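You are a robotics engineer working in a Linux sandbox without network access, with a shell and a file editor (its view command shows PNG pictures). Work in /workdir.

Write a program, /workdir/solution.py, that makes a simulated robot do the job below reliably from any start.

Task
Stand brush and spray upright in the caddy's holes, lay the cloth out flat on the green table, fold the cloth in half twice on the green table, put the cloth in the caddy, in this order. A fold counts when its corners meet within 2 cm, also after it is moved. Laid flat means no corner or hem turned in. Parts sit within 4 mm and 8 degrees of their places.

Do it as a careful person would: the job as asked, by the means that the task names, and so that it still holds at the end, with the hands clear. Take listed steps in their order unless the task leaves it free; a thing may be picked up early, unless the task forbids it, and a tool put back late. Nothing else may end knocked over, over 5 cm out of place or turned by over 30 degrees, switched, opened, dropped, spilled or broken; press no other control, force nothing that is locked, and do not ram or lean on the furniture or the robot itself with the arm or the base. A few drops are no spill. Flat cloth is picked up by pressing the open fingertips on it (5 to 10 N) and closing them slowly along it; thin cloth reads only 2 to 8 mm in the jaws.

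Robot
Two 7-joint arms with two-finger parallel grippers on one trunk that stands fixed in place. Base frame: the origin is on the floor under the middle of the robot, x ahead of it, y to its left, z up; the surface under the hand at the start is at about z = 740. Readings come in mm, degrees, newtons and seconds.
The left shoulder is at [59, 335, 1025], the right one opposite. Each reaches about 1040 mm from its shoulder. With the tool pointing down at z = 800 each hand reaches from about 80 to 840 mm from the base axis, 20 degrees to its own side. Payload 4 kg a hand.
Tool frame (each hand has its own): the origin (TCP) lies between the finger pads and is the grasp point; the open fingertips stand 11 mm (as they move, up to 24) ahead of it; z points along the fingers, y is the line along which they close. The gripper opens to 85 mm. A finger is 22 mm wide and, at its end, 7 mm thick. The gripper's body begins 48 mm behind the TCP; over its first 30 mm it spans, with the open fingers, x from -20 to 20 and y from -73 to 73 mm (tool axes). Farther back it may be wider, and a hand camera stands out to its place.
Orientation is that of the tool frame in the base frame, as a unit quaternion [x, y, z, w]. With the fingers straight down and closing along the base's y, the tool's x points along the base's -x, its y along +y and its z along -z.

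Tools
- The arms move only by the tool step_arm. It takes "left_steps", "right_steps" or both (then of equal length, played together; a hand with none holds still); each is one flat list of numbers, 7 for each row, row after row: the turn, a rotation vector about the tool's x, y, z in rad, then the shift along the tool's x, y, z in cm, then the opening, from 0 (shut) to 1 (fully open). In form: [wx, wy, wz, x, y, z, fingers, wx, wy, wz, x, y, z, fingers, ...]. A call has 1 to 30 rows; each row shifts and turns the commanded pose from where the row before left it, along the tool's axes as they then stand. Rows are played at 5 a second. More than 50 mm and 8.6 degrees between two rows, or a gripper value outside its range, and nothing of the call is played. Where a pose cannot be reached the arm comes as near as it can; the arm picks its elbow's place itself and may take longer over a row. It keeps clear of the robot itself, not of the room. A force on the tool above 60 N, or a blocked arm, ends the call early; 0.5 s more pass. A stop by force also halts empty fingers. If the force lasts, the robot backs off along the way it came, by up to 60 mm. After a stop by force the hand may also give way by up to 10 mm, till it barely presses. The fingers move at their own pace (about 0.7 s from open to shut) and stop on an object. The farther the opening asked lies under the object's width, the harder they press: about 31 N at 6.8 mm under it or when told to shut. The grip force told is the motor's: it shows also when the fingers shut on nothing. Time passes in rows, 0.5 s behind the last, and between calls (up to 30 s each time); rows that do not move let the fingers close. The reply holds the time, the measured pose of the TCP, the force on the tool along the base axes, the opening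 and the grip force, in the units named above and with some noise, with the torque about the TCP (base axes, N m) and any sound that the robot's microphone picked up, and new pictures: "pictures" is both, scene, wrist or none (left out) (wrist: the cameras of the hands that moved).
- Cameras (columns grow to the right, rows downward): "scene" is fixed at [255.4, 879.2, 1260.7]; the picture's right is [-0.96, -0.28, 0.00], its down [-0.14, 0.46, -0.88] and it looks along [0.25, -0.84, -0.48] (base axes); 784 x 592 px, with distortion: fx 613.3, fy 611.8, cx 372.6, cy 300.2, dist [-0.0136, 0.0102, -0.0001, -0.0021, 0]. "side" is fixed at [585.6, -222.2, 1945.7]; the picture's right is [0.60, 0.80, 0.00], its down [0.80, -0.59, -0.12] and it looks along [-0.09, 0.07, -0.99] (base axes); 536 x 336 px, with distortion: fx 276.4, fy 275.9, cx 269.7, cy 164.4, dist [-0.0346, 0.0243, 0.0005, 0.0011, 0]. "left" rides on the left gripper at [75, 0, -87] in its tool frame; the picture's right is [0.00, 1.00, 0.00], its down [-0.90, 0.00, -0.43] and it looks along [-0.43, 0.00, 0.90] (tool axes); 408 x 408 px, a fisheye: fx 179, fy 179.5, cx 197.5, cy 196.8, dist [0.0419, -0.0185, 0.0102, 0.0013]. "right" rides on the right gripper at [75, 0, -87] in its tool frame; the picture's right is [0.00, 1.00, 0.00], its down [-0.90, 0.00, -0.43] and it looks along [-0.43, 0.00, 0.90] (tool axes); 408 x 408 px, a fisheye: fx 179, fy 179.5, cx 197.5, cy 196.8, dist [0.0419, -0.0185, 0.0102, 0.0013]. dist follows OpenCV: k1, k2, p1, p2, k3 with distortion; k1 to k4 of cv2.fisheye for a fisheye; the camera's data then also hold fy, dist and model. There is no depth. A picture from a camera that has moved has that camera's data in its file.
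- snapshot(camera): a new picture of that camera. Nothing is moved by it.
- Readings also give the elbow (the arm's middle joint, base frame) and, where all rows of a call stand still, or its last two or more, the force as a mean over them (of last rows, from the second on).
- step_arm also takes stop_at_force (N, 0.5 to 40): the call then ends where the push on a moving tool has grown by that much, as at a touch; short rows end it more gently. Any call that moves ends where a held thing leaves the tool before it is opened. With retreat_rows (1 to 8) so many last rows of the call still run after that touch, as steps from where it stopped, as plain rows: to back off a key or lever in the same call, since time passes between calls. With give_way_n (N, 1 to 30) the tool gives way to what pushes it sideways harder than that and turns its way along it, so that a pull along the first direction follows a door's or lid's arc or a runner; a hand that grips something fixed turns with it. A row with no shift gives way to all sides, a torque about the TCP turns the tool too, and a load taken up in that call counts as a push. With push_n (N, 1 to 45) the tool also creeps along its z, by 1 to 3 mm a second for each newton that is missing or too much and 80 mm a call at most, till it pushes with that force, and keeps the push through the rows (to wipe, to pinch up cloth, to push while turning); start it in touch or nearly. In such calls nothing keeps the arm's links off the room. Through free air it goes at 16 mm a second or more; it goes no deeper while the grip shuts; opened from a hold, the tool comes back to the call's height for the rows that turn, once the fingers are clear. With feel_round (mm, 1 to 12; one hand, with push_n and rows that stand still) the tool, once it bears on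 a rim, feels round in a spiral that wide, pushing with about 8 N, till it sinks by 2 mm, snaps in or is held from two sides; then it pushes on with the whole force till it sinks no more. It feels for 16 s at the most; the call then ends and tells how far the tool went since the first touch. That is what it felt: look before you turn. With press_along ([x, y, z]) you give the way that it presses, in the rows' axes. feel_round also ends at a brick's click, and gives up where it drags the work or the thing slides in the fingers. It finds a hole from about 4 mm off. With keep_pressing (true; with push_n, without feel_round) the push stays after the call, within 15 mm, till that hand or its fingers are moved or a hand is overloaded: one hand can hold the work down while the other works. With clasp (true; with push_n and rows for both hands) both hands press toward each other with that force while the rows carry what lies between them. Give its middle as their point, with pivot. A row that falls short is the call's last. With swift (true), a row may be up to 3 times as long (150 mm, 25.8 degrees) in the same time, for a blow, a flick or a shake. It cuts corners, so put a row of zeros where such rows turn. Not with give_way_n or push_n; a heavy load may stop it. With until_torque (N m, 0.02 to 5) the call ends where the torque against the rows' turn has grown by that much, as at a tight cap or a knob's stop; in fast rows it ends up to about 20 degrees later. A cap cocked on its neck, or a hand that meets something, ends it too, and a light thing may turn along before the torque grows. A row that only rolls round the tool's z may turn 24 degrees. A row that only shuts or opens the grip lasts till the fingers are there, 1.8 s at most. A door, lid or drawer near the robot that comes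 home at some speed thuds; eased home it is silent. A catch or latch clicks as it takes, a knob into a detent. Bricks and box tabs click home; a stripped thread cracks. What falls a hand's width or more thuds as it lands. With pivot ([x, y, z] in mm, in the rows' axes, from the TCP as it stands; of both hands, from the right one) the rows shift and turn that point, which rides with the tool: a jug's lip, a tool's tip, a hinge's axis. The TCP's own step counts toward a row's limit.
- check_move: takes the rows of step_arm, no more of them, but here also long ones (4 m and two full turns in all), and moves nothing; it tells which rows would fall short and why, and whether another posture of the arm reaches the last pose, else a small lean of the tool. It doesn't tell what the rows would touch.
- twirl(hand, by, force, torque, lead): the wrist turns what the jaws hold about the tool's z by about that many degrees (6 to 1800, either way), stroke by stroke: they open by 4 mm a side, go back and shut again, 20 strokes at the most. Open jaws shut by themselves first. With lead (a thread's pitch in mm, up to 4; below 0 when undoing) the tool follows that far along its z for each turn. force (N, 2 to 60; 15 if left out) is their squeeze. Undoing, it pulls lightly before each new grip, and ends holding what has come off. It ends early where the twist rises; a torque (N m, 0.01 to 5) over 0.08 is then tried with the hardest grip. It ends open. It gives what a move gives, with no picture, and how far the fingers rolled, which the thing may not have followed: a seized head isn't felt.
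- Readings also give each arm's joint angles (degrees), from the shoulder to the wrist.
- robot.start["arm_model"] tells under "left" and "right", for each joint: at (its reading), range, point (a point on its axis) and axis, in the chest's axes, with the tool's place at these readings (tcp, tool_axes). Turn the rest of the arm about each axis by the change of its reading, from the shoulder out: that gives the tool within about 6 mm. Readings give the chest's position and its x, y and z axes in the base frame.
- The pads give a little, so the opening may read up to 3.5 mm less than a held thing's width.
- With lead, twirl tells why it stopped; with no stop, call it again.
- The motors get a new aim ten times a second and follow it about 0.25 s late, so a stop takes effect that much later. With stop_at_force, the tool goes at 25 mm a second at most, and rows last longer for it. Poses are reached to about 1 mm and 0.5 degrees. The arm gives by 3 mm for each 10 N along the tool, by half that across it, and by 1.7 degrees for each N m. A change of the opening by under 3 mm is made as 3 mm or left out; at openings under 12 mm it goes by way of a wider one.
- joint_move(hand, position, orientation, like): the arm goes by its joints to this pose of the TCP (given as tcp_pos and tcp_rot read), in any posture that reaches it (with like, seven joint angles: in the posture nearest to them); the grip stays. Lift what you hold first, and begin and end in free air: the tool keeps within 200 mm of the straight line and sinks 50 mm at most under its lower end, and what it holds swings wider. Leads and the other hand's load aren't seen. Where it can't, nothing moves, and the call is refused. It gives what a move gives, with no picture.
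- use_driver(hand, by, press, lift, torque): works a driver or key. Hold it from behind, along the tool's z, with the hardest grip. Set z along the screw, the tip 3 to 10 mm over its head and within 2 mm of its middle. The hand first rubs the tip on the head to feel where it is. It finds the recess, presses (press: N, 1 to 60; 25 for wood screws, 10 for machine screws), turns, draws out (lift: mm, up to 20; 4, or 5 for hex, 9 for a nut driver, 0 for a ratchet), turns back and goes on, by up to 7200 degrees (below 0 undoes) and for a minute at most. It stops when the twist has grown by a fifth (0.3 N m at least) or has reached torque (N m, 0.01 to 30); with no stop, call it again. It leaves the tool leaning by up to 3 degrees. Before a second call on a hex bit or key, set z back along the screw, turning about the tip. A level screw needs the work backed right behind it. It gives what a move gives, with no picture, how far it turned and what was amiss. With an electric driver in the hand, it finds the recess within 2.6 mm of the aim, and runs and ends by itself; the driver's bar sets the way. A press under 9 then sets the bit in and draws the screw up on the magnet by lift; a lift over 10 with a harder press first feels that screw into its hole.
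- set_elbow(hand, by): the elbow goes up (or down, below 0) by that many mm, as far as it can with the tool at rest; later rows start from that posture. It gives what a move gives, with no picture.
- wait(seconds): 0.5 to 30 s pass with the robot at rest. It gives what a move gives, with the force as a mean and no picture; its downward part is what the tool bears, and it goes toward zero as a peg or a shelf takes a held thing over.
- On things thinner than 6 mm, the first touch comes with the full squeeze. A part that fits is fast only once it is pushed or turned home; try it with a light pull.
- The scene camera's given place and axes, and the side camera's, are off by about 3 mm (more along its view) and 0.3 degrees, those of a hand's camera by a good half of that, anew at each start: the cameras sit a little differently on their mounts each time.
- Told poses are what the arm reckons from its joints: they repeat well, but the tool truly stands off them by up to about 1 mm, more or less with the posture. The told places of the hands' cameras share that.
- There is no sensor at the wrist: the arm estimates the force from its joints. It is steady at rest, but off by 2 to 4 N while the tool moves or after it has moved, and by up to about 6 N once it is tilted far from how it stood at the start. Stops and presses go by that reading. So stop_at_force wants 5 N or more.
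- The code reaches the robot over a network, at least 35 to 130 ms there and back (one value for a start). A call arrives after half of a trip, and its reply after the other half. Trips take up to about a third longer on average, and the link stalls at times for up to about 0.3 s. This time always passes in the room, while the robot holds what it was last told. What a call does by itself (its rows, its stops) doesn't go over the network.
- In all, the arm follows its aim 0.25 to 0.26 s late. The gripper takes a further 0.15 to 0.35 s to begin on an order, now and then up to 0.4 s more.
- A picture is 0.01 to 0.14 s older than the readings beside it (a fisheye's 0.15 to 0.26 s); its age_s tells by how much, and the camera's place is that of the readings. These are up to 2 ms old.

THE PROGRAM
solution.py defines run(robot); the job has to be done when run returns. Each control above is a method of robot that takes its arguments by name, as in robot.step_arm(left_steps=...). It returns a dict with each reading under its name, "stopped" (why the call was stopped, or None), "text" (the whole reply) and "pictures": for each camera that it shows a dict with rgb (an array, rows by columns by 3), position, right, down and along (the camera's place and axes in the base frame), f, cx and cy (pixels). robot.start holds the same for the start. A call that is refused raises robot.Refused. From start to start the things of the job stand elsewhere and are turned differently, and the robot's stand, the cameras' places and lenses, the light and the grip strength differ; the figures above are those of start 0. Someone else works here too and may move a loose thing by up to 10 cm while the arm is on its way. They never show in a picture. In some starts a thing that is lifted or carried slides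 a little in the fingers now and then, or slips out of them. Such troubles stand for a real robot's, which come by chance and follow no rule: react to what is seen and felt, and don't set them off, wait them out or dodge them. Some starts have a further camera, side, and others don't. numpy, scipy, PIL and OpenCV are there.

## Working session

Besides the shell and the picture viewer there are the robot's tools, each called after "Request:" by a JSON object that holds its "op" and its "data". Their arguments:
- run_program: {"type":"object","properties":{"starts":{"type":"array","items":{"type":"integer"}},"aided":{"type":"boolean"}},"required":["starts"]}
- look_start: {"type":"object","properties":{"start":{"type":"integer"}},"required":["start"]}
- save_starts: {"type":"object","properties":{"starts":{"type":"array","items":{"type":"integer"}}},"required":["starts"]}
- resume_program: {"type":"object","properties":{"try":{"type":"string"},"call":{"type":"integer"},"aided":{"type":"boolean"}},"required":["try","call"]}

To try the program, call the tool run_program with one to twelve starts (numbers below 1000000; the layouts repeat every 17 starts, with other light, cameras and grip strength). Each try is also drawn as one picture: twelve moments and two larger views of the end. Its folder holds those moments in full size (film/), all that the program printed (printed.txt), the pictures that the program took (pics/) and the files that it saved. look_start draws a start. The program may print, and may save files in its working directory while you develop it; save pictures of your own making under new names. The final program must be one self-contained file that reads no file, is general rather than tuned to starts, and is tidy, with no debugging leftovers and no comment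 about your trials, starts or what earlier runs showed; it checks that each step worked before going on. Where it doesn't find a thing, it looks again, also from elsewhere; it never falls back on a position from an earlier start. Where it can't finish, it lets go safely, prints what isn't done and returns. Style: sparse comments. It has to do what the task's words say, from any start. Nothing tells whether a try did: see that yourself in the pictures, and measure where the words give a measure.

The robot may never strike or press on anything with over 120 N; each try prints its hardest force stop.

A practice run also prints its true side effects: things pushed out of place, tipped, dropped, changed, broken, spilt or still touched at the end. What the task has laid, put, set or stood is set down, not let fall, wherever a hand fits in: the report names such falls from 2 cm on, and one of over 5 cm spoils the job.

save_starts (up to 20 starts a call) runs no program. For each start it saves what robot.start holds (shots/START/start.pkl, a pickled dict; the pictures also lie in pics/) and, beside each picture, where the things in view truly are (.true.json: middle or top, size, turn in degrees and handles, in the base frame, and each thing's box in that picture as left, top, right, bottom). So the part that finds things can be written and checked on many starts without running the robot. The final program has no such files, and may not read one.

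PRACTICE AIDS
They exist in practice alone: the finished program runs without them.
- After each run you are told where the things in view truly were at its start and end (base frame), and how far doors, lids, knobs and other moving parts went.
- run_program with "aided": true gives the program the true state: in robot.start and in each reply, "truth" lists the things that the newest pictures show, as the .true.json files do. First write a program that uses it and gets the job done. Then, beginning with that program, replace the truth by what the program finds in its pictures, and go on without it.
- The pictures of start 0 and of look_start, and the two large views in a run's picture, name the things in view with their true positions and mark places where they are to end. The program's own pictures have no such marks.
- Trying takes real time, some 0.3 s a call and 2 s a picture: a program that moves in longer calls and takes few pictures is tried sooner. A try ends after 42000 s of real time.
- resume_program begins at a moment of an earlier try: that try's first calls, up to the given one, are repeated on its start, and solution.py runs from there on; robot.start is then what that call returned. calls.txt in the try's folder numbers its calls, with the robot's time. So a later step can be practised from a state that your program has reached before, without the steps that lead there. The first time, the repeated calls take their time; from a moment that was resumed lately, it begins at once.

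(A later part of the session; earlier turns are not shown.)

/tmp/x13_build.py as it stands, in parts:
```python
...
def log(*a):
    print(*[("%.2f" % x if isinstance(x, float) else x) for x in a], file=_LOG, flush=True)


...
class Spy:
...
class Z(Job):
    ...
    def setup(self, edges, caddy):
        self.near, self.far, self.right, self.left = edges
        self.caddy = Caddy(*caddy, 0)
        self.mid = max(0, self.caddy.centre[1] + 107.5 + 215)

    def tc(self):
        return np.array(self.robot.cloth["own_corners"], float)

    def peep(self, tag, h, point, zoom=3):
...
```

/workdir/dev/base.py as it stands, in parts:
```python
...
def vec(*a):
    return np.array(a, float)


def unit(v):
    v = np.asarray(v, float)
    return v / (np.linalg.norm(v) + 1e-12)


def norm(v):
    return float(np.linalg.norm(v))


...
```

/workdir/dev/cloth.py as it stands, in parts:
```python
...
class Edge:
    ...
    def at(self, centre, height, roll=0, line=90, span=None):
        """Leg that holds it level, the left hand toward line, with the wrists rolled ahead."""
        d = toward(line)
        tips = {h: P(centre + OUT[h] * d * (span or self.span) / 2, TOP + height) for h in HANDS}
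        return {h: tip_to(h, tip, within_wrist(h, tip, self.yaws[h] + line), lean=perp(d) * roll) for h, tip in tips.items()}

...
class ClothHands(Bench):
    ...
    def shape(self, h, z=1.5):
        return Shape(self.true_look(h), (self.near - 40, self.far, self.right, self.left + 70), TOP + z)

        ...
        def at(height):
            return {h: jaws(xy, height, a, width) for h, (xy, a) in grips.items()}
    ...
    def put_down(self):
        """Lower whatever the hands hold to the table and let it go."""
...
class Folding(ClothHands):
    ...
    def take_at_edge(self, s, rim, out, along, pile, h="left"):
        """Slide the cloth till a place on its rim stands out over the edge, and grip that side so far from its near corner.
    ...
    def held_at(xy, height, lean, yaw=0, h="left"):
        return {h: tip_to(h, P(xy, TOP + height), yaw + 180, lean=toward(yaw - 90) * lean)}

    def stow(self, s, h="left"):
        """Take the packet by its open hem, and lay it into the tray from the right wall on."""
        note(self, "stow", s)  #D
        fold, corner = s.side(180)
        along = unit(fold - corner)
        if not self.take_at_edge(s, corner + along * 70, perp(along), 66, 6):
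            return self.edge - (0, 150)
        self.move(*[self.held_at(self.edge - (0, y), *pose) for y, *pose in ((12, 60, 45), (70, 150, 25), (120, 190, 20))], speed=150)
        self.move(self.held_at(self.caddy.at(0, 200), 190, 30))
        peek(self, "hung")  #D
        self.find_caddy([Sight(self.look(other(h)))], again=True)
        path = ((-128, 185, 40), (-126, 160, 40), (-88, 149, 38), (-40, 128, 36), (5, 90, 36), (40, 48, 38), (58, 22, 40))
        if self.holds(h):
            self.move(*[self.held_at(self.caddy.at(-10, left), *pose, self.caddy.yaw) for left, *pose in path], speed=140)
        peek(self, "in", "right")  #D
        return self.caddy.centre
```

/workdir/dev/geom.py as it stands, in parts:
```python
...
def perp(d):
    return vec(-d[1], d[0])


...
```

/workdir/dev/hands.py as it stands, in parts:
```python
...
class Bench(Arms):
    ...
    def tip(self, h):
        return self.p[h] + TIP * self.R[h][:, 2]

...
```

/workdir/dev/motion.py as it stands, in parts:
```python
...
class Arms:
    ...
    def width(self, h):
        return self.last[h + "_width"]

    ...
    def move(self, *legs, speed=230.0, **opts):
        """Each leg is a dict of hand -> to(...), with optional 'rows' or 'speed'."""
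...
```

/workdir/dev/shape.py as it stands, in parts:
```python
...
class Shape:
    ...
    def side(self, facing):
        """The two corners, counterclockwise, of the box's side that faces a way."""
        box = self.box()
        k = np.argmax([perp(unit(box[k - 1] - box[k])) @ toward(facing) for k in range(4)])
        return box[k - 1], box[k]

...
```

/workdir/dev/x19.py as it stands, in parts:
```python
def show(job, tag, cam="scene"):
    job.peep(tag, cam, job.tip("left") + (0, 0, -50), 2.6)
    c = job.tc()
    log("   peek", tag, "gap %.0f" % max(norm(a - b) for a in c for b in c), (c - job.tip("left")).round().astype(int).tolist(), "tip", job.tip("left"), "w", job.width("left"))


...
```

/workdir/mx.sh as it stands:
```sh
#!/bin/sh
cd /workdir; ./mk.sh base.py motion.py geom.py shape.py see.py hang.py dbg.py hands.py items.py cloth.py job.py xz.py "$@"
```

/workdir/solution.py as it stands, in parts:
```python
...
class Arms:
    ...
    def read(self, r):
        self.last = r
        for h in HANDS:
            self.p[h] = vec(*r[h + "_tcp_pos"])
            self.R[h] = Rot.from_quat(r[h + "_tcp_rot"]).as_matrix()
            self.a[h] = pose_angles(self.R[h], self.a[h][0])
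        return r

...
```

View /workdir/runs/064_start161/tiles.png

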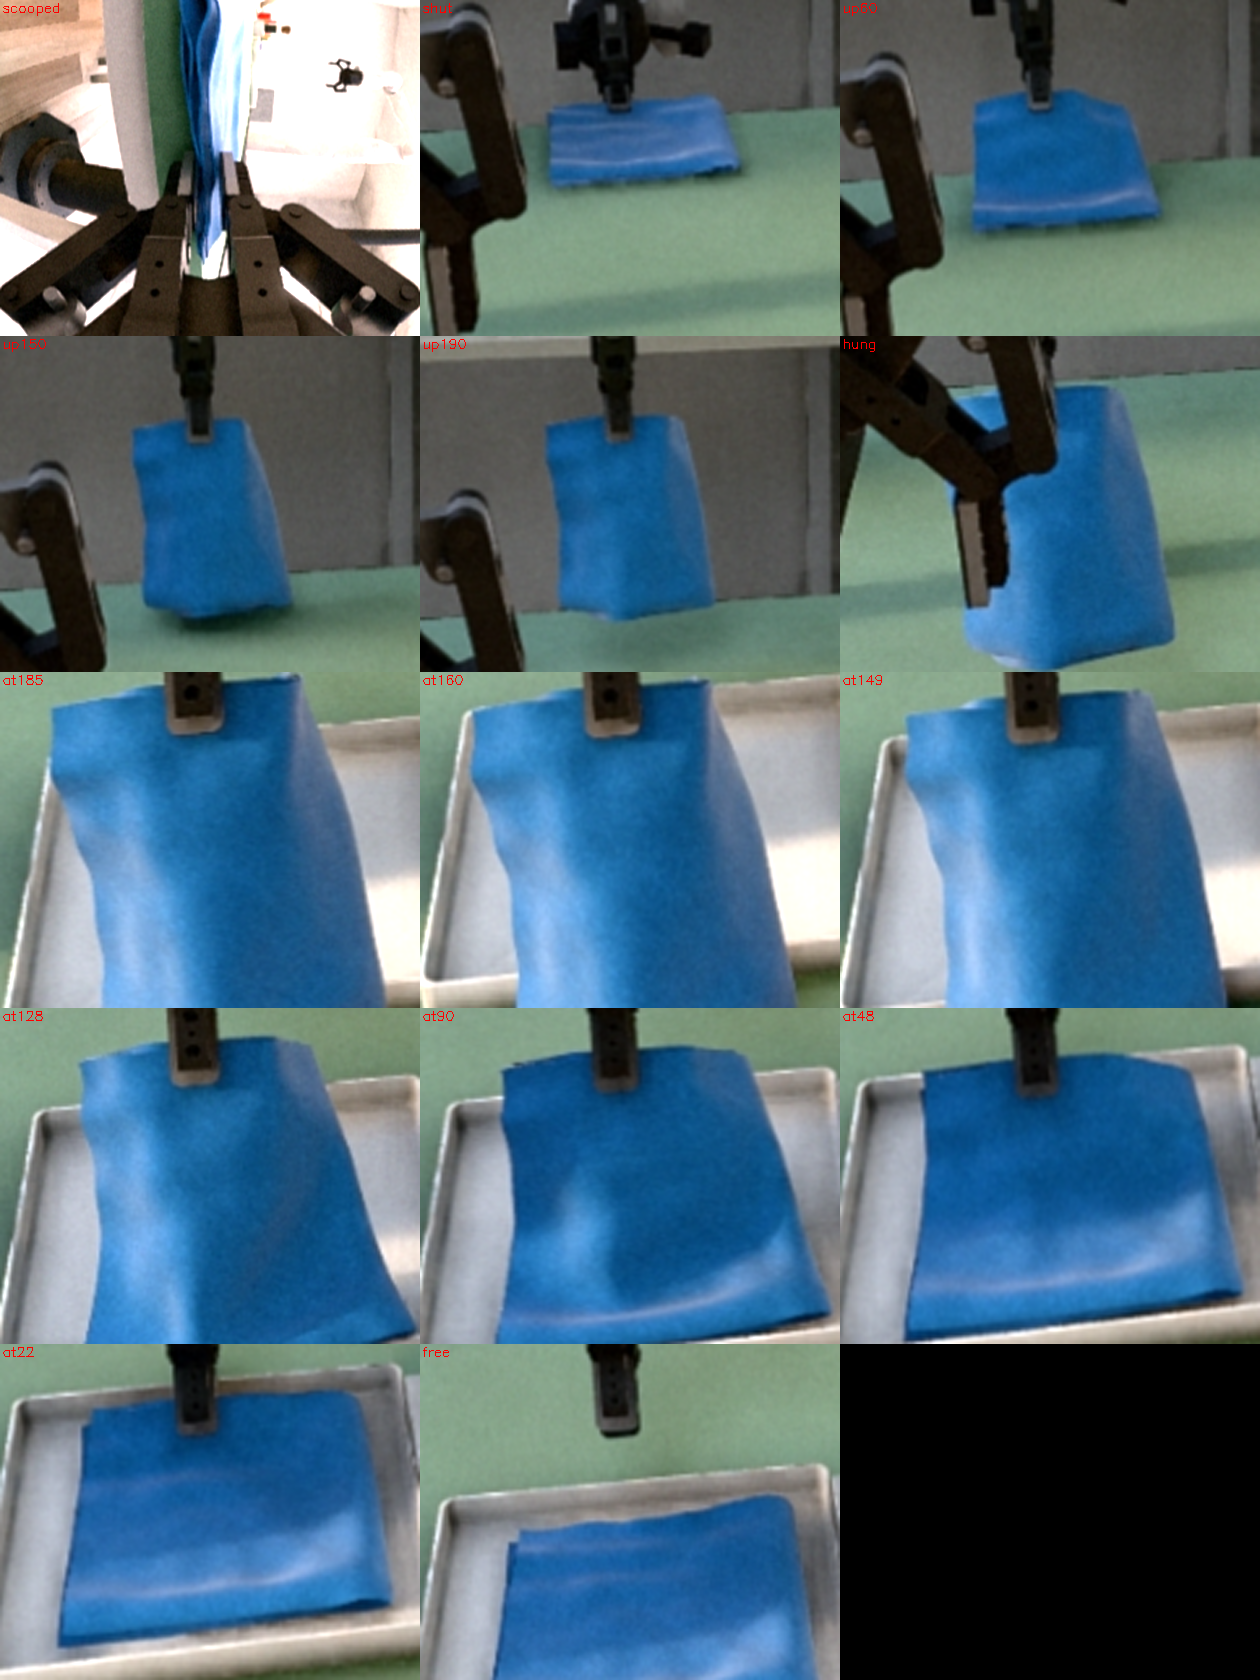

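```bash
cd /workdir; cat > dev/x20.py <<'EOF'


def show(job, tag, cam="scene", pic=True):
    if pic:
        job.peep(tag, cam, job.tip("left") + (0, 0, -50), 2.6)
    c = job.tc()
    log("   peek", tag, "gap %.0f" % max(norm(a - b) for a in c for b in c), (c - job.tip("left")).round().astype(int).tolist(), "tip", job.tip("left"), "w", job.width("left"))


ALONG = 66


def run(robot):
    robot = Spy(robot)
    job = Z(robot)
    job.setup((184, 876, -482, 402), (345.7, -331.2))
    job.edge, job.camera_error = vec(430, 397.4), vec(-0.06, -2.99, 0)
    h = "left"
    s = job.shape(h, 6)
    fold, corner = s.side(180)
    along = unit(fold - corner)
    if not job.take_at_edge(s, corner + along * 70, perp(along), ALONG, 6):
        return
    job.move(*[job.held_at(job.edge - (0, y), *pose) for y, *pose in ((12, 60, 45), (70, 150, 25), (120, 190, 20))], speed=150)
    job.move(job.held_at(job.caddy.at(0, 200), 190, 30))
    show(job, "hung")
    path = ((-128, 185, 40), (-126, 160, 40), (-88, 149, 38), (-40, 128, 36), (5, 90, 36), (40, 48, 38), (58, 22, 40))
    job.move(*[job.held_at(job.caddy.at(-10, left), *pose, job.caddy.yaw) for left, *pose in path], speed=140)
    show(job, "in")
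    job.put_down()
    show(job, "free")
EOF
./mx.sh x20.py
```

```text
ok
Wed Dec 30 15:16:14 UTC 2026
```

Request:
{"op": "resume_program", "data": {"try": "063_start161", "call": 194, "aided": true}}

```text
start 161: the program ran to its end; ended at 452 s after 21 calls; force stops 0; side effects: none; picture: runs/065_start161/film.png
truly, at the start (base frame, mm): dusting brush middle [641.0, -311.0, 797.0], turned 104.0 degrees; screen spray middle [573.0, -242.0, 796.0], turned 64.0 degrees; cloth middle [437.0, 295.0, 757.0], its own corners [[518.0, 209.0, 742.0], [454.0, 243.0, 741.0], [328.0, 385.0, 741.0], [485.0, 253.0, 759.0]], 22% lying open; green table top [535.0, -40.0, 740.0], turned -90.0 degrees; caddy top [345.0, -330.0, 744.0], turned -90.0 degrees; caddy middle [370.0, -330.0, 757.0], turned -90.0 degrees
truly, at the end (base frame, mm): dusting brush middle [478.0, -290.0, 801.0], turned 104.0 degrees; screen spray middle [476.0, -371.0, 800.0], turned 84.0 degrees; cloth middle [353.0, -325.0, 750.0], its own corners [[281.0, -252.0, 754.0], [280.0, -248.0, 753.0], [307.0, -250.0, 745.0], [331.0, -254.0, 745.0]], 25% lying open; green table top [535.0, -40.0, 740.0], turned -90.0 degrees; caddy top [345.0, -330.0, 744.0], turned -90.0 degrees; caddy middle [370.0, -330.0, 757.0], turned -90.0 degrees; spam tile middle [500.0, -798.0, 811.0], turned -90.0 degrees; fake review tile middle [425.0, -829.0, 789.0], turned -90.0 degrees; complaint tile middle [500.0, -860.0, 811.0], turned -90.0 degrees
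```

```bash
cd /workdir; grep -n "peek\|pinched\|over" runs/065_start161/log.txt; tail -8 runs/065_start161/log.txt | cut -c1-160
```

```text
8:== 01 overhang call=10 t=430.4 real=72 true [[365, 421, 747], [364, 427, 746], [358, 418, 743], [359, 415, 740]] top 753.0 open 0.27
10:   over 28 24:7 30:6 21:3 18:0
13:   peek scooped gap 15 [[365, 421, 748], [364, 427, 747], [358, 418, 744], [359, 415, 740]] top 753.00 tip [423.4 403.8 744.3]
15:   pinched 4.0:42
18:   peek hung gap 65 [[-57, 14, 10], [-38, 38, -3], [-29, 50, -8], [-11, 52, -15]] tip [ 345.6 -131.2  928.2] w 4.00
20:   peek in gap 58 [[-55, 15, 8], [-56, 19, 9], [-28, 22, -18], [-5, 18, -18]] tip [ 336.1 -272.4  763.2] w 4.00
22:   peek free gap 52 [[-55, -15, -51], [-56, -11, -52], [-29, -13, -60], [-5, -17, -60]] tip [ 335.8 -237.2  804.6] w 25.90
   pinched 4.0:42
  #15 t=441.8  | l [429.0, 284.8, 953.0] F[-0.2, 0.2, -1.7] w4.0 g42.7 j[-4, 16, 7, 110, -25, 60, 24]
  #16 t=444.2  | l [345.5, -119.3, 949.0] F[1.2, -1.8, -1.7] w4.0 g42.9 j[41, 23, -7, 105, -32, 34, -22]
   peek hung gap 65 [[-57, 14, 10], [-38, 38, -3], [-29, 50, -8], [-11, 52, -15]] tip [ 345.6 -131.2  928.2] w 4.00
  #18 t=449.7  | l [336.2, -256.9, 781.5] F[1.4, -0.8, -1.7] w4.0 g43.0 j[32, 57, -35, 100, -32, -3, -13]
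   peek in gap 58 [[-55, 15, 8], [-56, 19, 9], [-28, 22, -18], [-5, 18, -18]] tip [ 336.1 -272.4  763.2] w 4.00
  #20 t=452.0  | l [335.9, -221.7, 822.9] F[0.1, -1.9, -2.5] w25.9 g0.0 j[28, 50, -36, 105, -32, -1, -14]
   peek free gap 52 [[-55, -15, -51], [-56, -11, -52], [-29, -13, -60], [-5, -17, -60]] tip [ 335.8 -237.2  804.6] w 25.90
```

View /workdir/runs/065_start161/tiles.png

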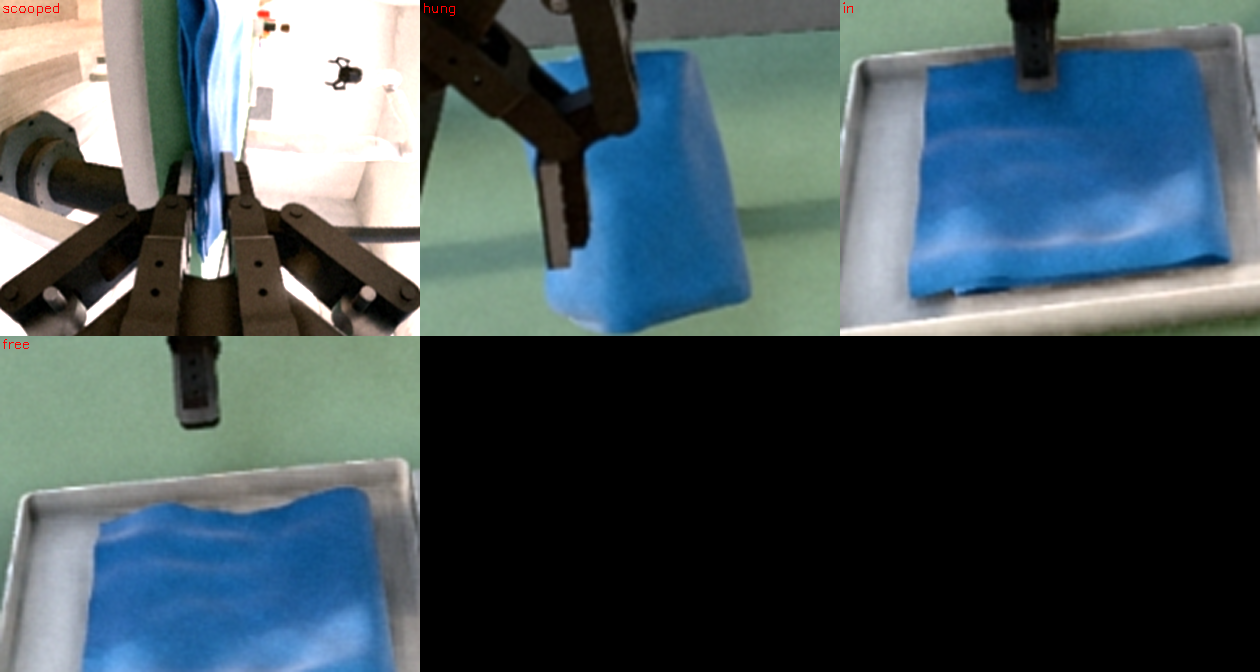

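```bash
cd /workdir; sed -i 's/^ALONG = 66/ALONG = 48/' dev/x20.py; ./mx.sh x20.py
```

```text
ok
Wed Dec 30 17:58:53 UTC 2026
```

Request:
{"op": "resume_program", "data": {"try": "063_start161", "call": 194, "aided": true}}

```text
start 161: the program ran to its end; ended at 452 s after 21 calls; force stops 0; side effects: none; picture: runs/066_start161/film.png
truly, at the start (base frame, mm): dusting brush middle [641.0, -311.0, 797.0], turned 104.0 degrees; screen spray middle [573.0, -242.0, 796.0], turned 64.0 degrees; cloth middle [437.0, 295.0, 757.0], its own corners [[518.0, 209.0, 742.0], [454.0, 243.0, 741.0], [328.0, 385.0, 741.0], [485.0, 253.0, 759.0]], 22% lying open; green table top [535.0, -40.0, 740.0], turned -90.0 degrees; caddy top [345.0, -330.0, 744.0], turned -90.0 degrees; caddy middle [370.0, -330.0, 757.0], turned -90.0 degrees
truly, at the end (base frame, mm): dusting brush middle [478.0, -290.0, 801.0], turned 104.0 degrees; screen spray middle [476.0, -371.0, 800.0], turned 84.0 degrees; cloth middle [365.0, -328.0, 748.0], its own corners [[301.0, -250.0, 753.0], [300.0, -243.0, 753.0], [294.0, -249.0, 749.0], [294.0, -249.0, 745.0]], 26% lying open; green table top [535.0, -40.0, 740.0], turned -90.0 degrees; caddy top [345.0, -330.0, 744.0], turned -90.0 degrees; caddy middle [370.0, -330.0, 757.0], turned -90.0 degrees; spam tile middle [500.0, -798.0, 811.0], turned -90.0 degrees; fake review tile middle [425.0, -829.0, 789.0], turned -90.0 degrees; complaint tile middle [500.0, -860.0, 811.0], turned -90.0 degrees; spam tile middle [425.0, -891.0, 789.0], turned -90.0 degrees
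```

```bash
cd /workdir; d=$(ls -d runs/*start161 | tail -1); echo $d; grep -n "peek\|pinched\|over" $d/log.txt; python3 final.py >/dev/null
```

```text
runs/066_start161
8:== 01 overhang call=10 t=430.4 real=2712 true [[366, 422, 746], [366, 428, 745], [360, 419, 742], [361, 416, 740]] top 753.0 open 0.28
10:   over 28 25:6 31:5 22:2 19:0
13:   peek scooped gap 14 [[367, 422, 749], [366, 427, 748], [360, 419, 745], [361, 416, 741]] top 753.00 tip [405.3 404.1 744.8]
15:   pinched 4.0:43
18:   peek hung gap 20 [[-38, 1, 19], [-38, 4, 23], [-45, 8, 11], [-42, 14, 6]] tip [ 344.8 -131.1  928.9] w 4.00
20:   peek in gap 27 [[-36, 5, 17], [-36, 9, 21], [-39, 20, 1], [-36, 22, -3]] tip [ 336.5 -273.8  763.5] w 4.00
22:   peek free gap 12 [[-35, -12, -52], [-36, -5, -52], [-42, -11, -56], [-42, -11, -60]] tip [ 335.8 -237.7  805. ] w 25.90
```

View /workdir/runs/066_start161/tiles.png

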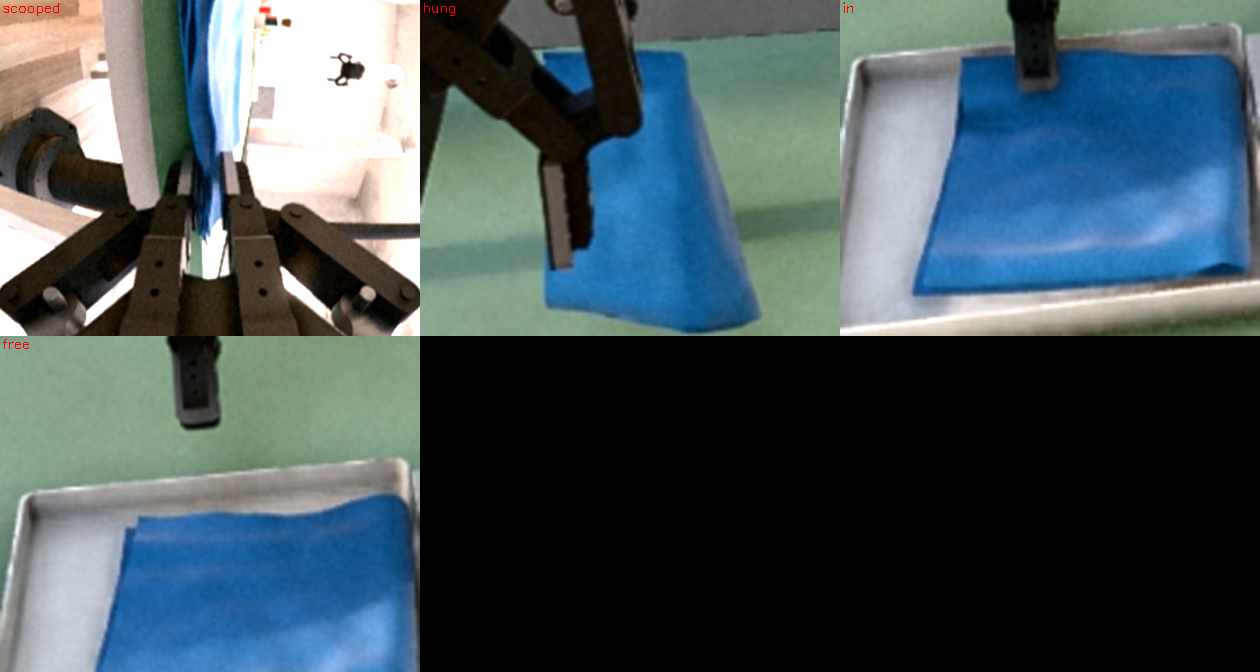

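```bash
cd /workdir; uptime; nproc; cut -c1-150 runs/066_start161/log.txt | head -30; cmp solution.py dev/old/r063/solution.py && echo "solution.py is the clean build"
```

```text
 19:58:58 up 1 day, 20:11,  0 users,  load average: 0.00, 0.00, 0.00
2
  #2 t=419.4  | l [390.8, 175.6, 870.2] F[0.8, 0.2, -0.3] w49.9 g0.2 j[53, 25, 38, 117, -21, 45, -1] | r [399.5, -330.3, 1039.5] F[0.0, -0.8, -0.7] w8
  #4 t=420.8  | l [390.3, 175.4, 788.9] F[0.3, -0.4, -0.2] w49.9 g0.0 j[46, 35, 30, 122, -33, 31, 10]
  #5 t=421.5  | l [391.5, 175.8, 770.3] F[-0.4, -0.3, 0.1] w49.9 g0.0 j[44, 37, 27, 123, -36, 28, 12]
  #6 t=422.5  | l [391.2, 175.8, 765.0] F[0.2, -1.1, -0.5] w49.9 g0.1 j[43, 38, 26, 123, -36, 27, 12]
  #7 t=425.8 {'push_n': 6} | l [431.4, 376.2, 764.2] F[-0.7, -2.9, 3.8] w50.4 g1.0 j[-9, 37, -2, 120, 3, 23, 95]
  #8 t=426.8  | l [431.0, 376.7, 811.5] F[0.7, -0.6, -2.3] w49.9 g0.0 j[-10, 30, -3, 119, 3, 31, 95]
  #9 t=430.4  | l [356.4, 306.9, 982.7] F[-0.2, -0.7, -1.3] w82.9 g0.0 j[12, 3, 8, 116, 0, 61, -4] | r [399.2, -329.6, 1039.9] F[-0.5, -0.6, -0.5] w85
== 01 overhang call=10 t=430.4 real=2712 true [[366, 422, 746], [366, 428, 745], [360, 419, 742], [361, 416, 740]] top 753.0 open 0.28
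     area 0.277 whole True [[361.1 261.3] a95 r[153, 33] b2.5 w0.38] [[516. 265.] a92 r[157, 153] b2.6 w0.93] [[512.9 423.9] a98 r[149, 25] b3.0 w0.20
   over 28 25:6 31:5 22:2 19:0
  #11 t=435.0  | l [406.7, 417.8, 737.4] F[0.1, -1.2, -1.6] w60.0 g0.1 j[-49, 80, 0, 80, -40, 93, 77] | r [300.8, -562.2, 1070.4] F[-2.2, 1.4, -0.3] w
  #12 t=436.5  | l [405.3, 427.6, 749.8] F[0.5, -1.3, -2.5] w12.0 g0.1 j[-49, 79, 0, 80, -40, 95, 76]
   peek scooped gap 14 [[367, 422, 749], [366, 427, 748], [360, 419, 745], [361, 416, 741]] top 753.00 tip [405.3 404.1 744.8]
  #14 t=438.9  | l [405.3, 427.5, 749.8] F[0.4, -1.4, -2.3] w4.0 g43.4 j[-49, 79, 0, 80, -40, 95, 76]
   pinched 4.0:43
  #15 t=441.9  | l [429.3, 285.0, 953.1] F[0.1, 0.2, -1.7] w4.0 g43.1 j[-2, 16, 10, 110, -26, 61, 26]
  #16 t=444.2  | l [345.0, -119.3, 949.8] F[1.0, -0.8, -1.7] w4.0 g42.7 j[42, 23, -5, 105, -33, 35, -22]
   peek hung gap 20 [[-38, 1, 19], [-38, 4, 23], [-45, 8, 11], [-42, 14, 6]] tip [ 344.8 -131.1  928.9] w 4.00
  #18 t=449.8  | l [336.5, -258.2, 781.8] F[1.5, -0.7, -1.2] w4.0 g42.3 j[32, 57, -35, 100, -31, -3, -14]
   peek in gap 27 [[-36, 5, 17], [-36, 9, 21], [-39, 20, 1], [-36, 22, -3]] tip [ 336.5 -273.8  763.5] w 4.00
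  #20 t=452.1  | l [335.8, -222.1, 823.3] F[1.0, -0.9, -2.0] w25.9 g0.1 j[28, 50, -37, 106, -32, -1, -14]
   peek free gap 12 [[-35, -12, -52], [-36, -5, -52], [-42, -11, -56], [-42, -11, -60]] tip [ 335.8 -237.7  805. ] w 25.90
solution.py is the clean build
```

```bash
cd /workdir; python3 - <<'EOF'
p='dev/cloth.py'; s=open(p).read()
a='perp(along), 66, 6):'; b='self.caddy.at(-10, left)'; c='"""Take the packet by its open hem, and lay it into the tray from the right wall on."""'
assert s.count(a)==s.count(b)==s.count(c)==1
s=s.replace(a,'perp(along), 52, 6):').replace(b,'self.caddy.at(-27, left)').replace(c,'"""Take the packet by its open hem, near the loose corners, and lay it into the tray from the right wall on."""')
open(p,'w').write(s)
EOF
python3 final.py; diff solution.py dev/old/r063/solution.py; mkdir -p dev/old/r067; cp solution.py dev/{base,motion,geom,shape,see,hang,dbg,hands,items,cloth,job}.py dev/old/r067/
```

```text
undefined set()
unused defs set() | unused attrs set() | unused imports set()
self attrs never set set()
robot attrs {'step_arm', 'set_elbow', 'Refused', 'snapshot', 'joint_move', 'start'}
unused constants set() | lines 1652 | longest 134
1561c1561
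<         """Take the packet by its open hem, near the loose corners, and lay it into the tray from the right wall on."""
---
>         """Take the packet by its open hem, and lay it into the tray from the right wall on."""
1564c1564
<         if not self.take_at_edge(s, corner + along * 70, perp(along), 52, 6):
---
>         if not self.take_at_edge(s, corner + along * 70, perp(along), 66, 6):
1571c1571
<             self.move(*[self.held_at(self.caddy.at(-27, left), *pose, self.caddy.yaw) for left, *pose in path], speed=140)
---
>             self.move(*[self.held_at(self.caddy.at(-10, left), *pose, self.caddy.yaw) for left, *pose in path], speed=140)
```

Request:
{"op": "run_program", "data": {"starts": [165,166,167,168,169,170,171,172,173,174,175,176]}}

```text
start 165: the program ran to its end; ended at 355 s after 162 calls; force stops 0; side effects: none; picture: runs/067_start165/film.png
truly, at the start (base frame, mm): dusting brush middle [755.0, -209.0, 797.0], turned 45.0 degrees; screen spray middle [604.0, -255.0, 796.0], turned 133.0 degrees; cloth middle [339.0, 197.0, 759.0], its own corners [[433.0, 142.0, 741.0], [360.0, 154.0, 741.0], [239.0, 211.0, 745.0], [413.0, 182.0, 767.0]], 20% lying open; green table top [535.0, -40.0, 740.0], turned -90.0 degrees; caddy top [345.0, -330.0, 744.0], turned -90.0 degrees; spam tile middle [500.0, -798.0, 811.0], turned -90.0 degrees; fake review tile middle [425.0, -829.0, 789.0], turned -90.0 degrees; caddy middle [370.0, -330.0, 757.0], turned -90.0 degrees; complaint tile middle [500.0, -860.0, 811.0], turned -90.0 degrees
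truly, at the end (base frame, mm): dusting brush middle [478.0, -289.0, 801.0], turned -6.0 degrees; screen spray middle [477.0, -370.0, 800.0], turned 132.0 degrees; cloth middle [342.0, -323.0, 748.0], its own corners [[275.0, -242.0, 753.0], [277.0, -245.0, 745.0], [269.0, -245.0, 745.0], [276.0, -239.0, 748.0]], 26% lying open; green table top [535.0, -40.0, 740.0], turned -90.0 degrees; caddy top [345.0, -330.0, 744.0], turned -90.0 degrees; caddy middle [370.0, -330.0, 757.0], turned -90.0 degrees

start 166: the program ran to its end; ended at 399 s after 185 calls; force stops 0; side effects: none; picture: runs/067_start166/film.png
truly, at the start (base frame, mm): dusting brush middle [662.0, -247.0, 797.0], turned 139.0 degrees; screen spray middle [769.0, -431.0, 796.0], turned -50.0 degrees; cloth middle [489.0, 192.0, 760.0], its own corners [[577.0, 162.0, 741.0], [493.0, 193.0, 741.0], [431.0, 148.0, 741.0], [575.0, 160.0, 743.0]], 18% lying open; green table top [585.0, -90.0, 740.0], turned -90.0 degrees; caddy top [395.0, -380.0, 744.0], turned -90.0 degrees; caddy middle [420.0, -380.0, 757.0], turned -90.0 degrees
truly, at the end (base frame, mm): dusting brush middle [528.0, -339.0, 801.0], turned 139.0 degrees; screen spray middle [528.0, -420.0, 800.0], turned 7.0 degrees; cloth middle [388.0, -377.0, 751.0], its own corners [[327.0, -292.0, 745.0], [332.0, -293.0, 747.0], [326.0, -291.0, 750.0], [328.0, -295.0, 751.0]], 23% lying open; green table top [585.0, -90.0, 740.0], turned -90.0 degrees; caddy top [395.0, -380.0, 744.0], turned -90.0 degrees; caddy middle [420.0, -380.0, 757.0], turned -90.0 degrees

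start 167: the program ran to its end; ended at 397 s after 188 calls; force stops 0; side effects: none; picture: runs/067_start167/film.png
truly, at the start (base frame, mm): dusting brush middle [618.0, -302.0, 797.0], turned -117.0 degrees; screen spray middle [629.0, -483.0, 796.0], turned 160.0 degrees; cloth middle [357.0, 169.0, 758.0], its own corners [[446.0, 123.0, 741.0], [355.0, 143.0, 741.0], [292.0, 143.0, 749.0], [425.0, 87.0, 741.0]], 21% lying open; green table top [535.0, -90.0, 740.0], turned -90.0 degrees; caddy top [345.0, -380.0, 744.0], turned -90.0 degrees; spam tile middle [500.0, -848.0, 811.0], turned -90.0 degrees; fake review tile middle [425.0, -879.0, 789.0], turned -90.0 degrees; complaint tile middle [500.0, -910.0, 811.0], turned -90.0 degrees; spam tile middle [425.0, -941.0, 789.0], turned -90.0 degrees; fake review tile middle [500.0, -972.0, 811.0], turned -90.0 degrees; complaint tile middle [425.0, -1003.0, 789.0], turned -90.0 degrees; spam tile middle [500.0, -1034.0, 811.0], turned -90.0 degrees; caddy middle [370.0, -380.0, 757.0], turned -90.0 degrees
truly, at the end (base frame, mm): dusting brush middle [478.0, -341.0, 801.0], turned -117.0 degrees; screen spray middle [478.0, -420.0, 800.0], turned 160.0 degrees; cloth middle [344.0, -372.0, 749.0], its own corners [[275.0, -293.0, 746.0], [274.0, -292.0, 748.0], [275.0, -293.0, 750.0], [277.0, -291.0, 745.0]], 26% lying open; green table top [535.0, -90.0, 740.0], turned -90.0 degrees; caddy top [345.0, -380.0, 744.0], turned -90.0 degrees; caddy middle [370.0, -380.0, 757.0], turned -90.0 degrees
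truly, parts that move: door lever turns from 0 (shut) to 40 (open) degrees: -0 at the start, -0 to -0 on the way, -0 at the end

start 168: the program ran to its end; ended at 391 s after 184 calls; force stops 0; side effects: none; picture: runs/067_start168/film.png
truly, at the start (base frame, mm): dusting brush middle [623.0, -337.0, 797.0], turned 111.0 degrees; screen spray middle [591.0, -193.0, 796.0], turned 148.0 degrees; cloth middle [383.0, 268.0, 760.0], its own corners [[466.0, 196.0, 741.0], [393.0, 218.0, 741.0], [302.0, 306.0, 741.0], [442.0, 239.0, 767.0]], 18% lying open; green table top [535.0, 10.0, 740.0], turned -90.0 degrees; caddy top [345.0, -280.0, 744.0], turned -90.0 degrees; caddy middle [370.0, -280.0, 757.0], turned -90.0 degrees
truly, at the end (base frame, mm): dusting brush middle [477.0, -240.0, 801.0], turned 111.0 degrees; screen spray middle [478.0, -322.0, 800.0], turned 147.0 degrees; cloth middle [342.0, -276.0, 748.0], its own corners [[271.0, -196.0, 745.0], [276.0, -197.0, 755.0], [271.0, -195.0, 752.0], [276.0, -195.0, 751.0]], 26% lying open; green table top [535.0, 10.0, 740.0], turned -90.0 degrees; caddy top [345.0, -280.0, 744.0], turned -90.0 degrees; caddy middle [370.0, -281.0, 757.0], turned -90.0 degrees

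start 169: the program ran to its end; ended at 302 s after 156 calls; force stops 0; side effects: none; picture: runs/067_start169/film.png
truly, at the start (base frame, mm): dusting brush middle [644.0, -338.0, 797.0], turned 18.0 degrees; screen spray middle [710.0, -269.0, 796.0], turned -138.0 degrees; cloth middle [408.0, 136.0, 763.0], its own corners [[513.0, 99.0, 741.0], [435.0, 93.0, 742.0], [324.0, 124.0, 745.0], [481.0, 103.0, 762.0]], 19% lying open; green table top [585.0, -90.0, 740.0], turned -90.0 degrees; caddy top [395.0, -380.0, 744.0], turned -90.0 degrees; fake review tile middle [475.0, -879.0, 789.0], turned -90.0 degrees; spam tile middle [550.0, -848.0, 811.0], turned -90.0 degrees; complaint tile middle [550.0, -910.0, 811.0], turned -90.0 degrees; spam tile middle [475.0, -941.0, 789.0], turned -90.0 degrees; fake review tile middle [550.0, -972.0, 811.0], turned -90.0 degrees; complaint tile middle [475.0, -1003.0, 789.0], turned -90.0 degrees; caddy middle [420.0, -380.0, 757.0], turned -90.0 degrees; spam tile middle [550.0, -1034.0, 811.0], turned -90.0 degrees
truly, at the end (base frame, mm): dusting brush middle [528.0, -339.0, 801.0], turned 18.0 degrees; screen spray middle [528.0, -419.0, 800.0], turned -137.0 degrees; cloth middle [391.0, -377.0, 749.0], its own corners [[325.0, -298.0, 755.0], [330.0, -297.0, 745.0], [322.0, -296.0, 745.0], [326.0, -294.0, 752.0]], 26% lying open; green table top [585.0, -90.0, 740.0], turned -90.0 degrees; caddy top [395.0, -380.0, 744.0], turned -90.0 degrees; caddy middle [420.0, -380.0, 757.0], turned -90.0 degrees

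start 170: the program ran to its end; ended at 384 s after 174 calls; force stops 0; side effects: none; picture: runs/067_start170/film.png
truly, at the start (base frame, mm): dusting brush middle [624.0, -362.0, 797.0], turned -32.0 degrees; screen spray middle [603.0, -174.0, 796.0], turned -44.0 degrees; cloth middle [433.0, 192.0, 757.0], its own corners [[493.0, 81.0, 741.0], [446.0, 158.0, 741.0], [357.0, 249.0, 741.0], [337.0, 211.0, 741.0]], 23% lying open; green table top [535.0, -40.0, 740.0], turned -90.0 degrees; caddy top [345.0, -330.0, 744.0], turned -90.0 degrees; spam tile middle [500.0, -798.0, 811.0], turned -90.0 degrees; fake review tile middle [425.0, -829.0, 789.0], turned -90.0 degrees; caddy middle [370.0, -330.0, 757.0], turned -90.0 degrees; complaint tile middle [500.0, -860.0, 811.0], turned -90.0 degrees; spam tile middle [425.0, -891.0, 789.0], turned -90.0 degrees
truly, at the end (base frame, mm): dusting brush middle [477.0, -289.0, 801.0], turned -32.0 degrees; screen spray middle [478.0, -370.0, 800.0], turned -45.0 degrees; cloth middle [344.0, -327.0, 749.0], its own corners [[272.0, -247.0, 746.0], [277.0, -246.0, 752.0], [274.0, -248.0, 753.0], [277.0, -248.0, 745.0]], 26% lying open; green table top [535.0, -40.0, 740.0], turned -90.0 degrees; caddy top [345.0, -330.0, 744.0], turned -90.0 degrees; caddy middle [370.0, -330.0, 757.0], turned -90.0 degrees

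start 171: the program ran to its end; ended at 785 s after 369 calls; force stops 0; side effects: none; picture: runs/067_start171/film.png
truly, at the start (base frame, mm): dusting brush middle [650.0, -321.0, 797.0], turned 13.0 degrees; screen spray middle [537.0, -112.0, 796.0], turned 64.0 degrees; cloth middle [494.0, 246.0, 760.0], its own corners [[580.0, 186.0, 743.0], [504.0, 200.0, 741.0], [405.0, 323.0, 741.0], [544.0, 233.0, 783.0]], 16% lying open; green table top [585.0, 10.0, 740.0], turned -90.0 degrees; caddy top [395.0, -280.0, 744.0], turned -90.0 degrees; caddy middle [420.0, -280.0, 757.0], turned -90.0 degrees
truly, at the end (base frame, mm): dusting brush middle [527.0, -240.0, 801.0], turned 13.0 degrees; screen spray middle [528.0, -320.0, 800.0], turned 63.0 degrees; cloth middle [391.0, -281.0, 750.0], its own corners [[312.0, -208.0, 749.0], [322.0, -204.0, 745.0], [318.0, -210.0, 756.0], [325.0, -201.0, 753.0]], 26% lying open; green table top [585.0, 10.0, 740.0], turned -90.0 degrees; caddy top [395.0, -280.0, 744.0], turned -90.0 degrees; caddy middle [420.0, -280.0, 757.0], turned -90.0 degrees

start 172: the program ran to its end; ended at 333 s after 159 calls; force stops 0; side effects: none; picture: runs/067_start172/film.png
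truly, at the start (base frame, mm): dusting brush middle [691.0, -323.0, 797.0], turned 106.0 degrees; screen spray middle [584.0, -273.0, 796.0], turned -128.0 degrees; cloth middle [497.0, 200.0, 756.0], its own corners [[593.0, 172.0, 742.0], [503.0, 159.0, 741.0], [396.0, 245.0, 741.0], [568.0, 209.0, 741.0]], 18% lying open; green table top [535.0, -40.0, 740.0], turned -90.0 degrees; caddy top [345.0, -330.0, 744.0], turned -90.0 degrees; spam tile middle [500.0, -798.0, 811.0], turned -90.0 degrees; fake review tile middle [425.0, -829.0, 789.0], turned -90.0 degrees; complaint tile middle [500.0, -860.0, 811.0], turned -90.0 degrees; spam tile middle [425.0, -891.0, 789.0], turned -90.0 degrees; fake review tile middle [500.0, -922.0, 811.0], turned -90.0 degrees; complaint tile middle [425.0, -953.0, 789.0], turned -90.0 degrees; spam tile middle [500.0, -984.0, 811.0], turned -90.0 degrees; caddy middle [370.0, -330.0, 757.0], turned -90.0 degrees; leaflet middle [714.0, -885.0, 873.0], turned -90.0 degrees
truly, at the end (base frame, mm): dusting brush middle [478.0, -290.0, 801.0], turned 99.0 degrees; screen spray middle [477.0, -370.0, 800.0], turned -99.0 degrees; cloth middle [343.0, -330.0, 748.0], its own corners [[275.0, -247.0, 746.0], [279.0, -248.0, 748.0], [275.0, -249.0, 752.0], [278.0, -250.0, 745.0]], 26% lying open; green table top [535.0, -40.0, 740.0], turned -90.0 degrees; caddy top [345.0, -330.0, 744.0], turned -90.0 degrees; caddy middle [370.0, -330.0, 757.0], turned -90.0 degrees

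start 173: the program ran to its end; ended at 472 s after 219 calls; force stops 0; side effects: none; picture: runs/067_start173/film.png
truly, at the start (base frame, mm): dusting brush middle [554.0, -160.0, 797.0], turned 125.0 degrees; screen spray middle [684.0, -393.0, 796.0], turned 85.0 degrees; cloth middle [442.0, 191.0, 757.0], its own corners [[510.0, 79.0, 742.0], [457.0, 149.0, 741.0], [359.0, 208.0, 741.0], [352.0, 239.0, 741.0]], 23% lying open; green table top [585.0, -40.0, 740.0], turned -90.0 degrees; caddy top [395.0, -330.0, 744.0], turned -90.0 degrees; spam tile middle [550.0, -798.0, 811.0], turned -90.0 degrees; fake review tile middle [475.0, -829.0, 789.0], turned -90.0 degrees; complaint tile middle [550.0, -860.0, 811.0], turned -90.0 degrees; spam tile middle [475.0, -891.0, 789.0], turned -90.0 degrees; fake review tile middle [550.0, -922.0, 811.0], turned -90.0 degrees; complaint tile middle [475.0, -953.0, 789.0], turned -90.0 degrees; spam tile middle [550.0, -984.0, 811.0], turned -90.0 degrees; caddy middle [420.0, -330.0, 757.0], turned -90.0 degrees
truly, at the end (base frame, mm): dusting brush middle [528.0, -290.0, 801.0], turned 124.0 degrees; screen spray middle [528.0, -371.0, 800.0], turned 84.0 degrees; cloth middle [393.0, -323.0, 752.0], its own corners [[330.0, -242.0, 755.0], [342.0, -247.0, 754.0], [332.0, -242.0, 745.0], [339.0, -242.0, 758.0]], 21% lying open; green table top [585.0, -40.0, 740.0], turned -90.0 degrees; caddy top [395.0, -330.0, 744.0], turned -90.0 degrees; caddy middle [420.0, -330.0, 757.0], turned -90.0 degrees

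start 174: the program ran to its end; ended at 434 s after 199 calls; force stops 0; side effects: none; picture: runs/067_start174/film.png
truly, at the start (base frame, mm): dusting brush middle [684.0, -301.0, 797.0], turned -130.0 degrees; screen spray middle [658.0, -238.0, 796.0], turned 8.0 degrees; cloth middle [482.0, 249.0, 760.0], its own corners [[551.0, 153.0, 741.0], [495.0, 221.0, 741.0], [380.0, 277.0, 741.0], [525.0, 204.0, 772.0]], 19% lying open; green table top [585.0, -40.0, 740.0], turned -90.0 degrees; caddy top [395.0, -330.0, 744.0], turned -90.0 degrees; spam tile middle [550.0, -798.0, 811.0], turned -90.0 degrees; fake review tile middle [475.0, -829.0, 789.0], turned -90.0 degrees; complaint tile middle [550.0, -860.0, 811.0], turned -90.0 degrees; spam tile middle [475.0, -891.0, 789.0], turned -90.0 degrees; fake review tile middle [550.0, -922.0, 811.0], turned -90.0 degrees; complaint tile middle [475.0, -953.0, 789.0], turned -90.0 degrees; spam tile middle [550.0, -984.0, 811.0], turned -90.0 degrees; caddy middle [420.0, -330.0, 757.0], turned -90.0 degrees
truly, at the end (base frame, mm): dusting brush middle [527.0, -290.0, 801.0], turned -141.0 degrees; screen spray middle [528.0, -371.0, 800.0], turned 8.0 degrees; cloth middle [388.0, -324.0, 749.0], its own corners [[320.0, -245.0, 753.0], [318.0, -244.0, 746.0], [314.0, -247.0, 746.0], [320.0, -245.0, 751.0]], 26% lying open; green table top [585.0, -40.0, 740.0], turned -90.0 degrees; caddy top [395.0, -330.0, 744.0], turned -90.0 degrees; caddy middle [420.0, -330.0, 757.0], turned -90.0 degrees

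start 175: the program ran to its end; ended at 317 s after 159 calls; force stops 0; side effects: none; picture: runs/067_start175/film.png
truly, at the start (base frame, mm): dusting brush middle [592.0, -371.0, 797.0], turned -52.0 degrees; screen spray middle [670.0, -396.0, 796.0], turned -154.0 degrees; cloth middle [345.0, 129.0, 759.0], its own corners [[454.0, 98.0, 741.0], [362.0, 95.0, 741.0], [263.0, 104.0, 741.0], [406.0, 128.0, 770.0]], 21% lying open; green table top [535.0, -140.0, 740.0], turned -90.0 degrees; caddy top [345.0, -430.0, 744.0], turned -90.0 degrees; caddy middle [370.0, -430.0, 757.0], turned -90.0 degrees
truly, at the end (base frame, mm): dusting brush middle [477.0, -390.0, 801.0], turned -92.0 degrees; screen spray middle [477.0, -470.0, 800.0], turned -154.0 degrees; cloth middle [336.0, -429.0, 751.0], its own corners [[273.0, -343.0, 745.0], [281.0, -346.0, 755.0], [277.0, -340.0, 748.0], [280.0, -346.0, 746.0]], 24% lying open; green table top [535.0, -140.0, 740.0], turned -90.0 degrees; caddy top [345.0, -430.0, 744.0], turned -90.0 degrees; caddy middle [370.0, -430.0, 757.0], turned -90.0 degrees
truly, parts that move: door lever turns from 0 (shut) to 40 (open) degrees: -0 at the start, -0 to -0 on the way, -0 at the end

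start 176: the program ran to its end; ended at 541 s after 242 calls; force stops 0; side effects: none; picture: runs/067_start176/film.png
truly, at the start (base frame, mm): dusting brush middle [609.0, -377.0, 797.0], turned 64.0 degrees; screen spray middle [476.0, -473.0, 796.0], turned -97.0 degrees; cloth middle [410.0, 244.0, 764.0], its own corners [[509.0, 207.0, 741.0], [426.0, 222.0, 741.0], [315.0, 273.0, 744.0], [485.0, 215.0, 763.0]], 16% lying open; green table top [535.0, -40.0, 740.0], turned -90.0 degrees; caddy top [345.0, -330.0, 744.0], turned -90.0 degrees; spam tile middle [500.0, -798.0, 811.0], turned -90.0 degrees; fake review tile middle [425.0, -829.0, 789.0], turned -90.0 degrees; complaint tile middle [500.0, -860.0, 811.0], turned -90.0 degrees; spam tile middle [425.0, -891.0, 789.0], turned -90.0 degrees; fake review tile middle [500.0, -922.0, 811.0], turned -90.0 degrees; complaint tile middle [425.0, -953.0, 789.0], turned -90.0 degrees; spam tile middle [500.0, -984.0, 811.0], turned -90.0 degrees; leaflet middle [714.0, -885.0, 873.0], turned -90.0 degrees; caddy middle [370.0, -330.0, 757.0], turned -90.0 degrees
truly, at the end (base frame, mm): dusting brush middle [477.0, -289.0, 801.0], turned 64.0 degrees; screen spray middle [478.0, -369.0, 800.0], turned -98.0 degrees; cloth middle [345.0, -325.0, 749.0], its own corners [[276.0, -246.0, 745.0], [280.0, -247.0, 759.0], [274.0, -243.0, 752.0], [282.0, -246.0, 749.0]], 26% lying open; green table top [535.0, -40.0, 740.0], turned -90.0 degrees; caddy top [345.0, -330.0, 744.0], turned -90.0 degrees; caddy middle [370.0, -330.0, 757.0], turned -90.0 degrees
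```

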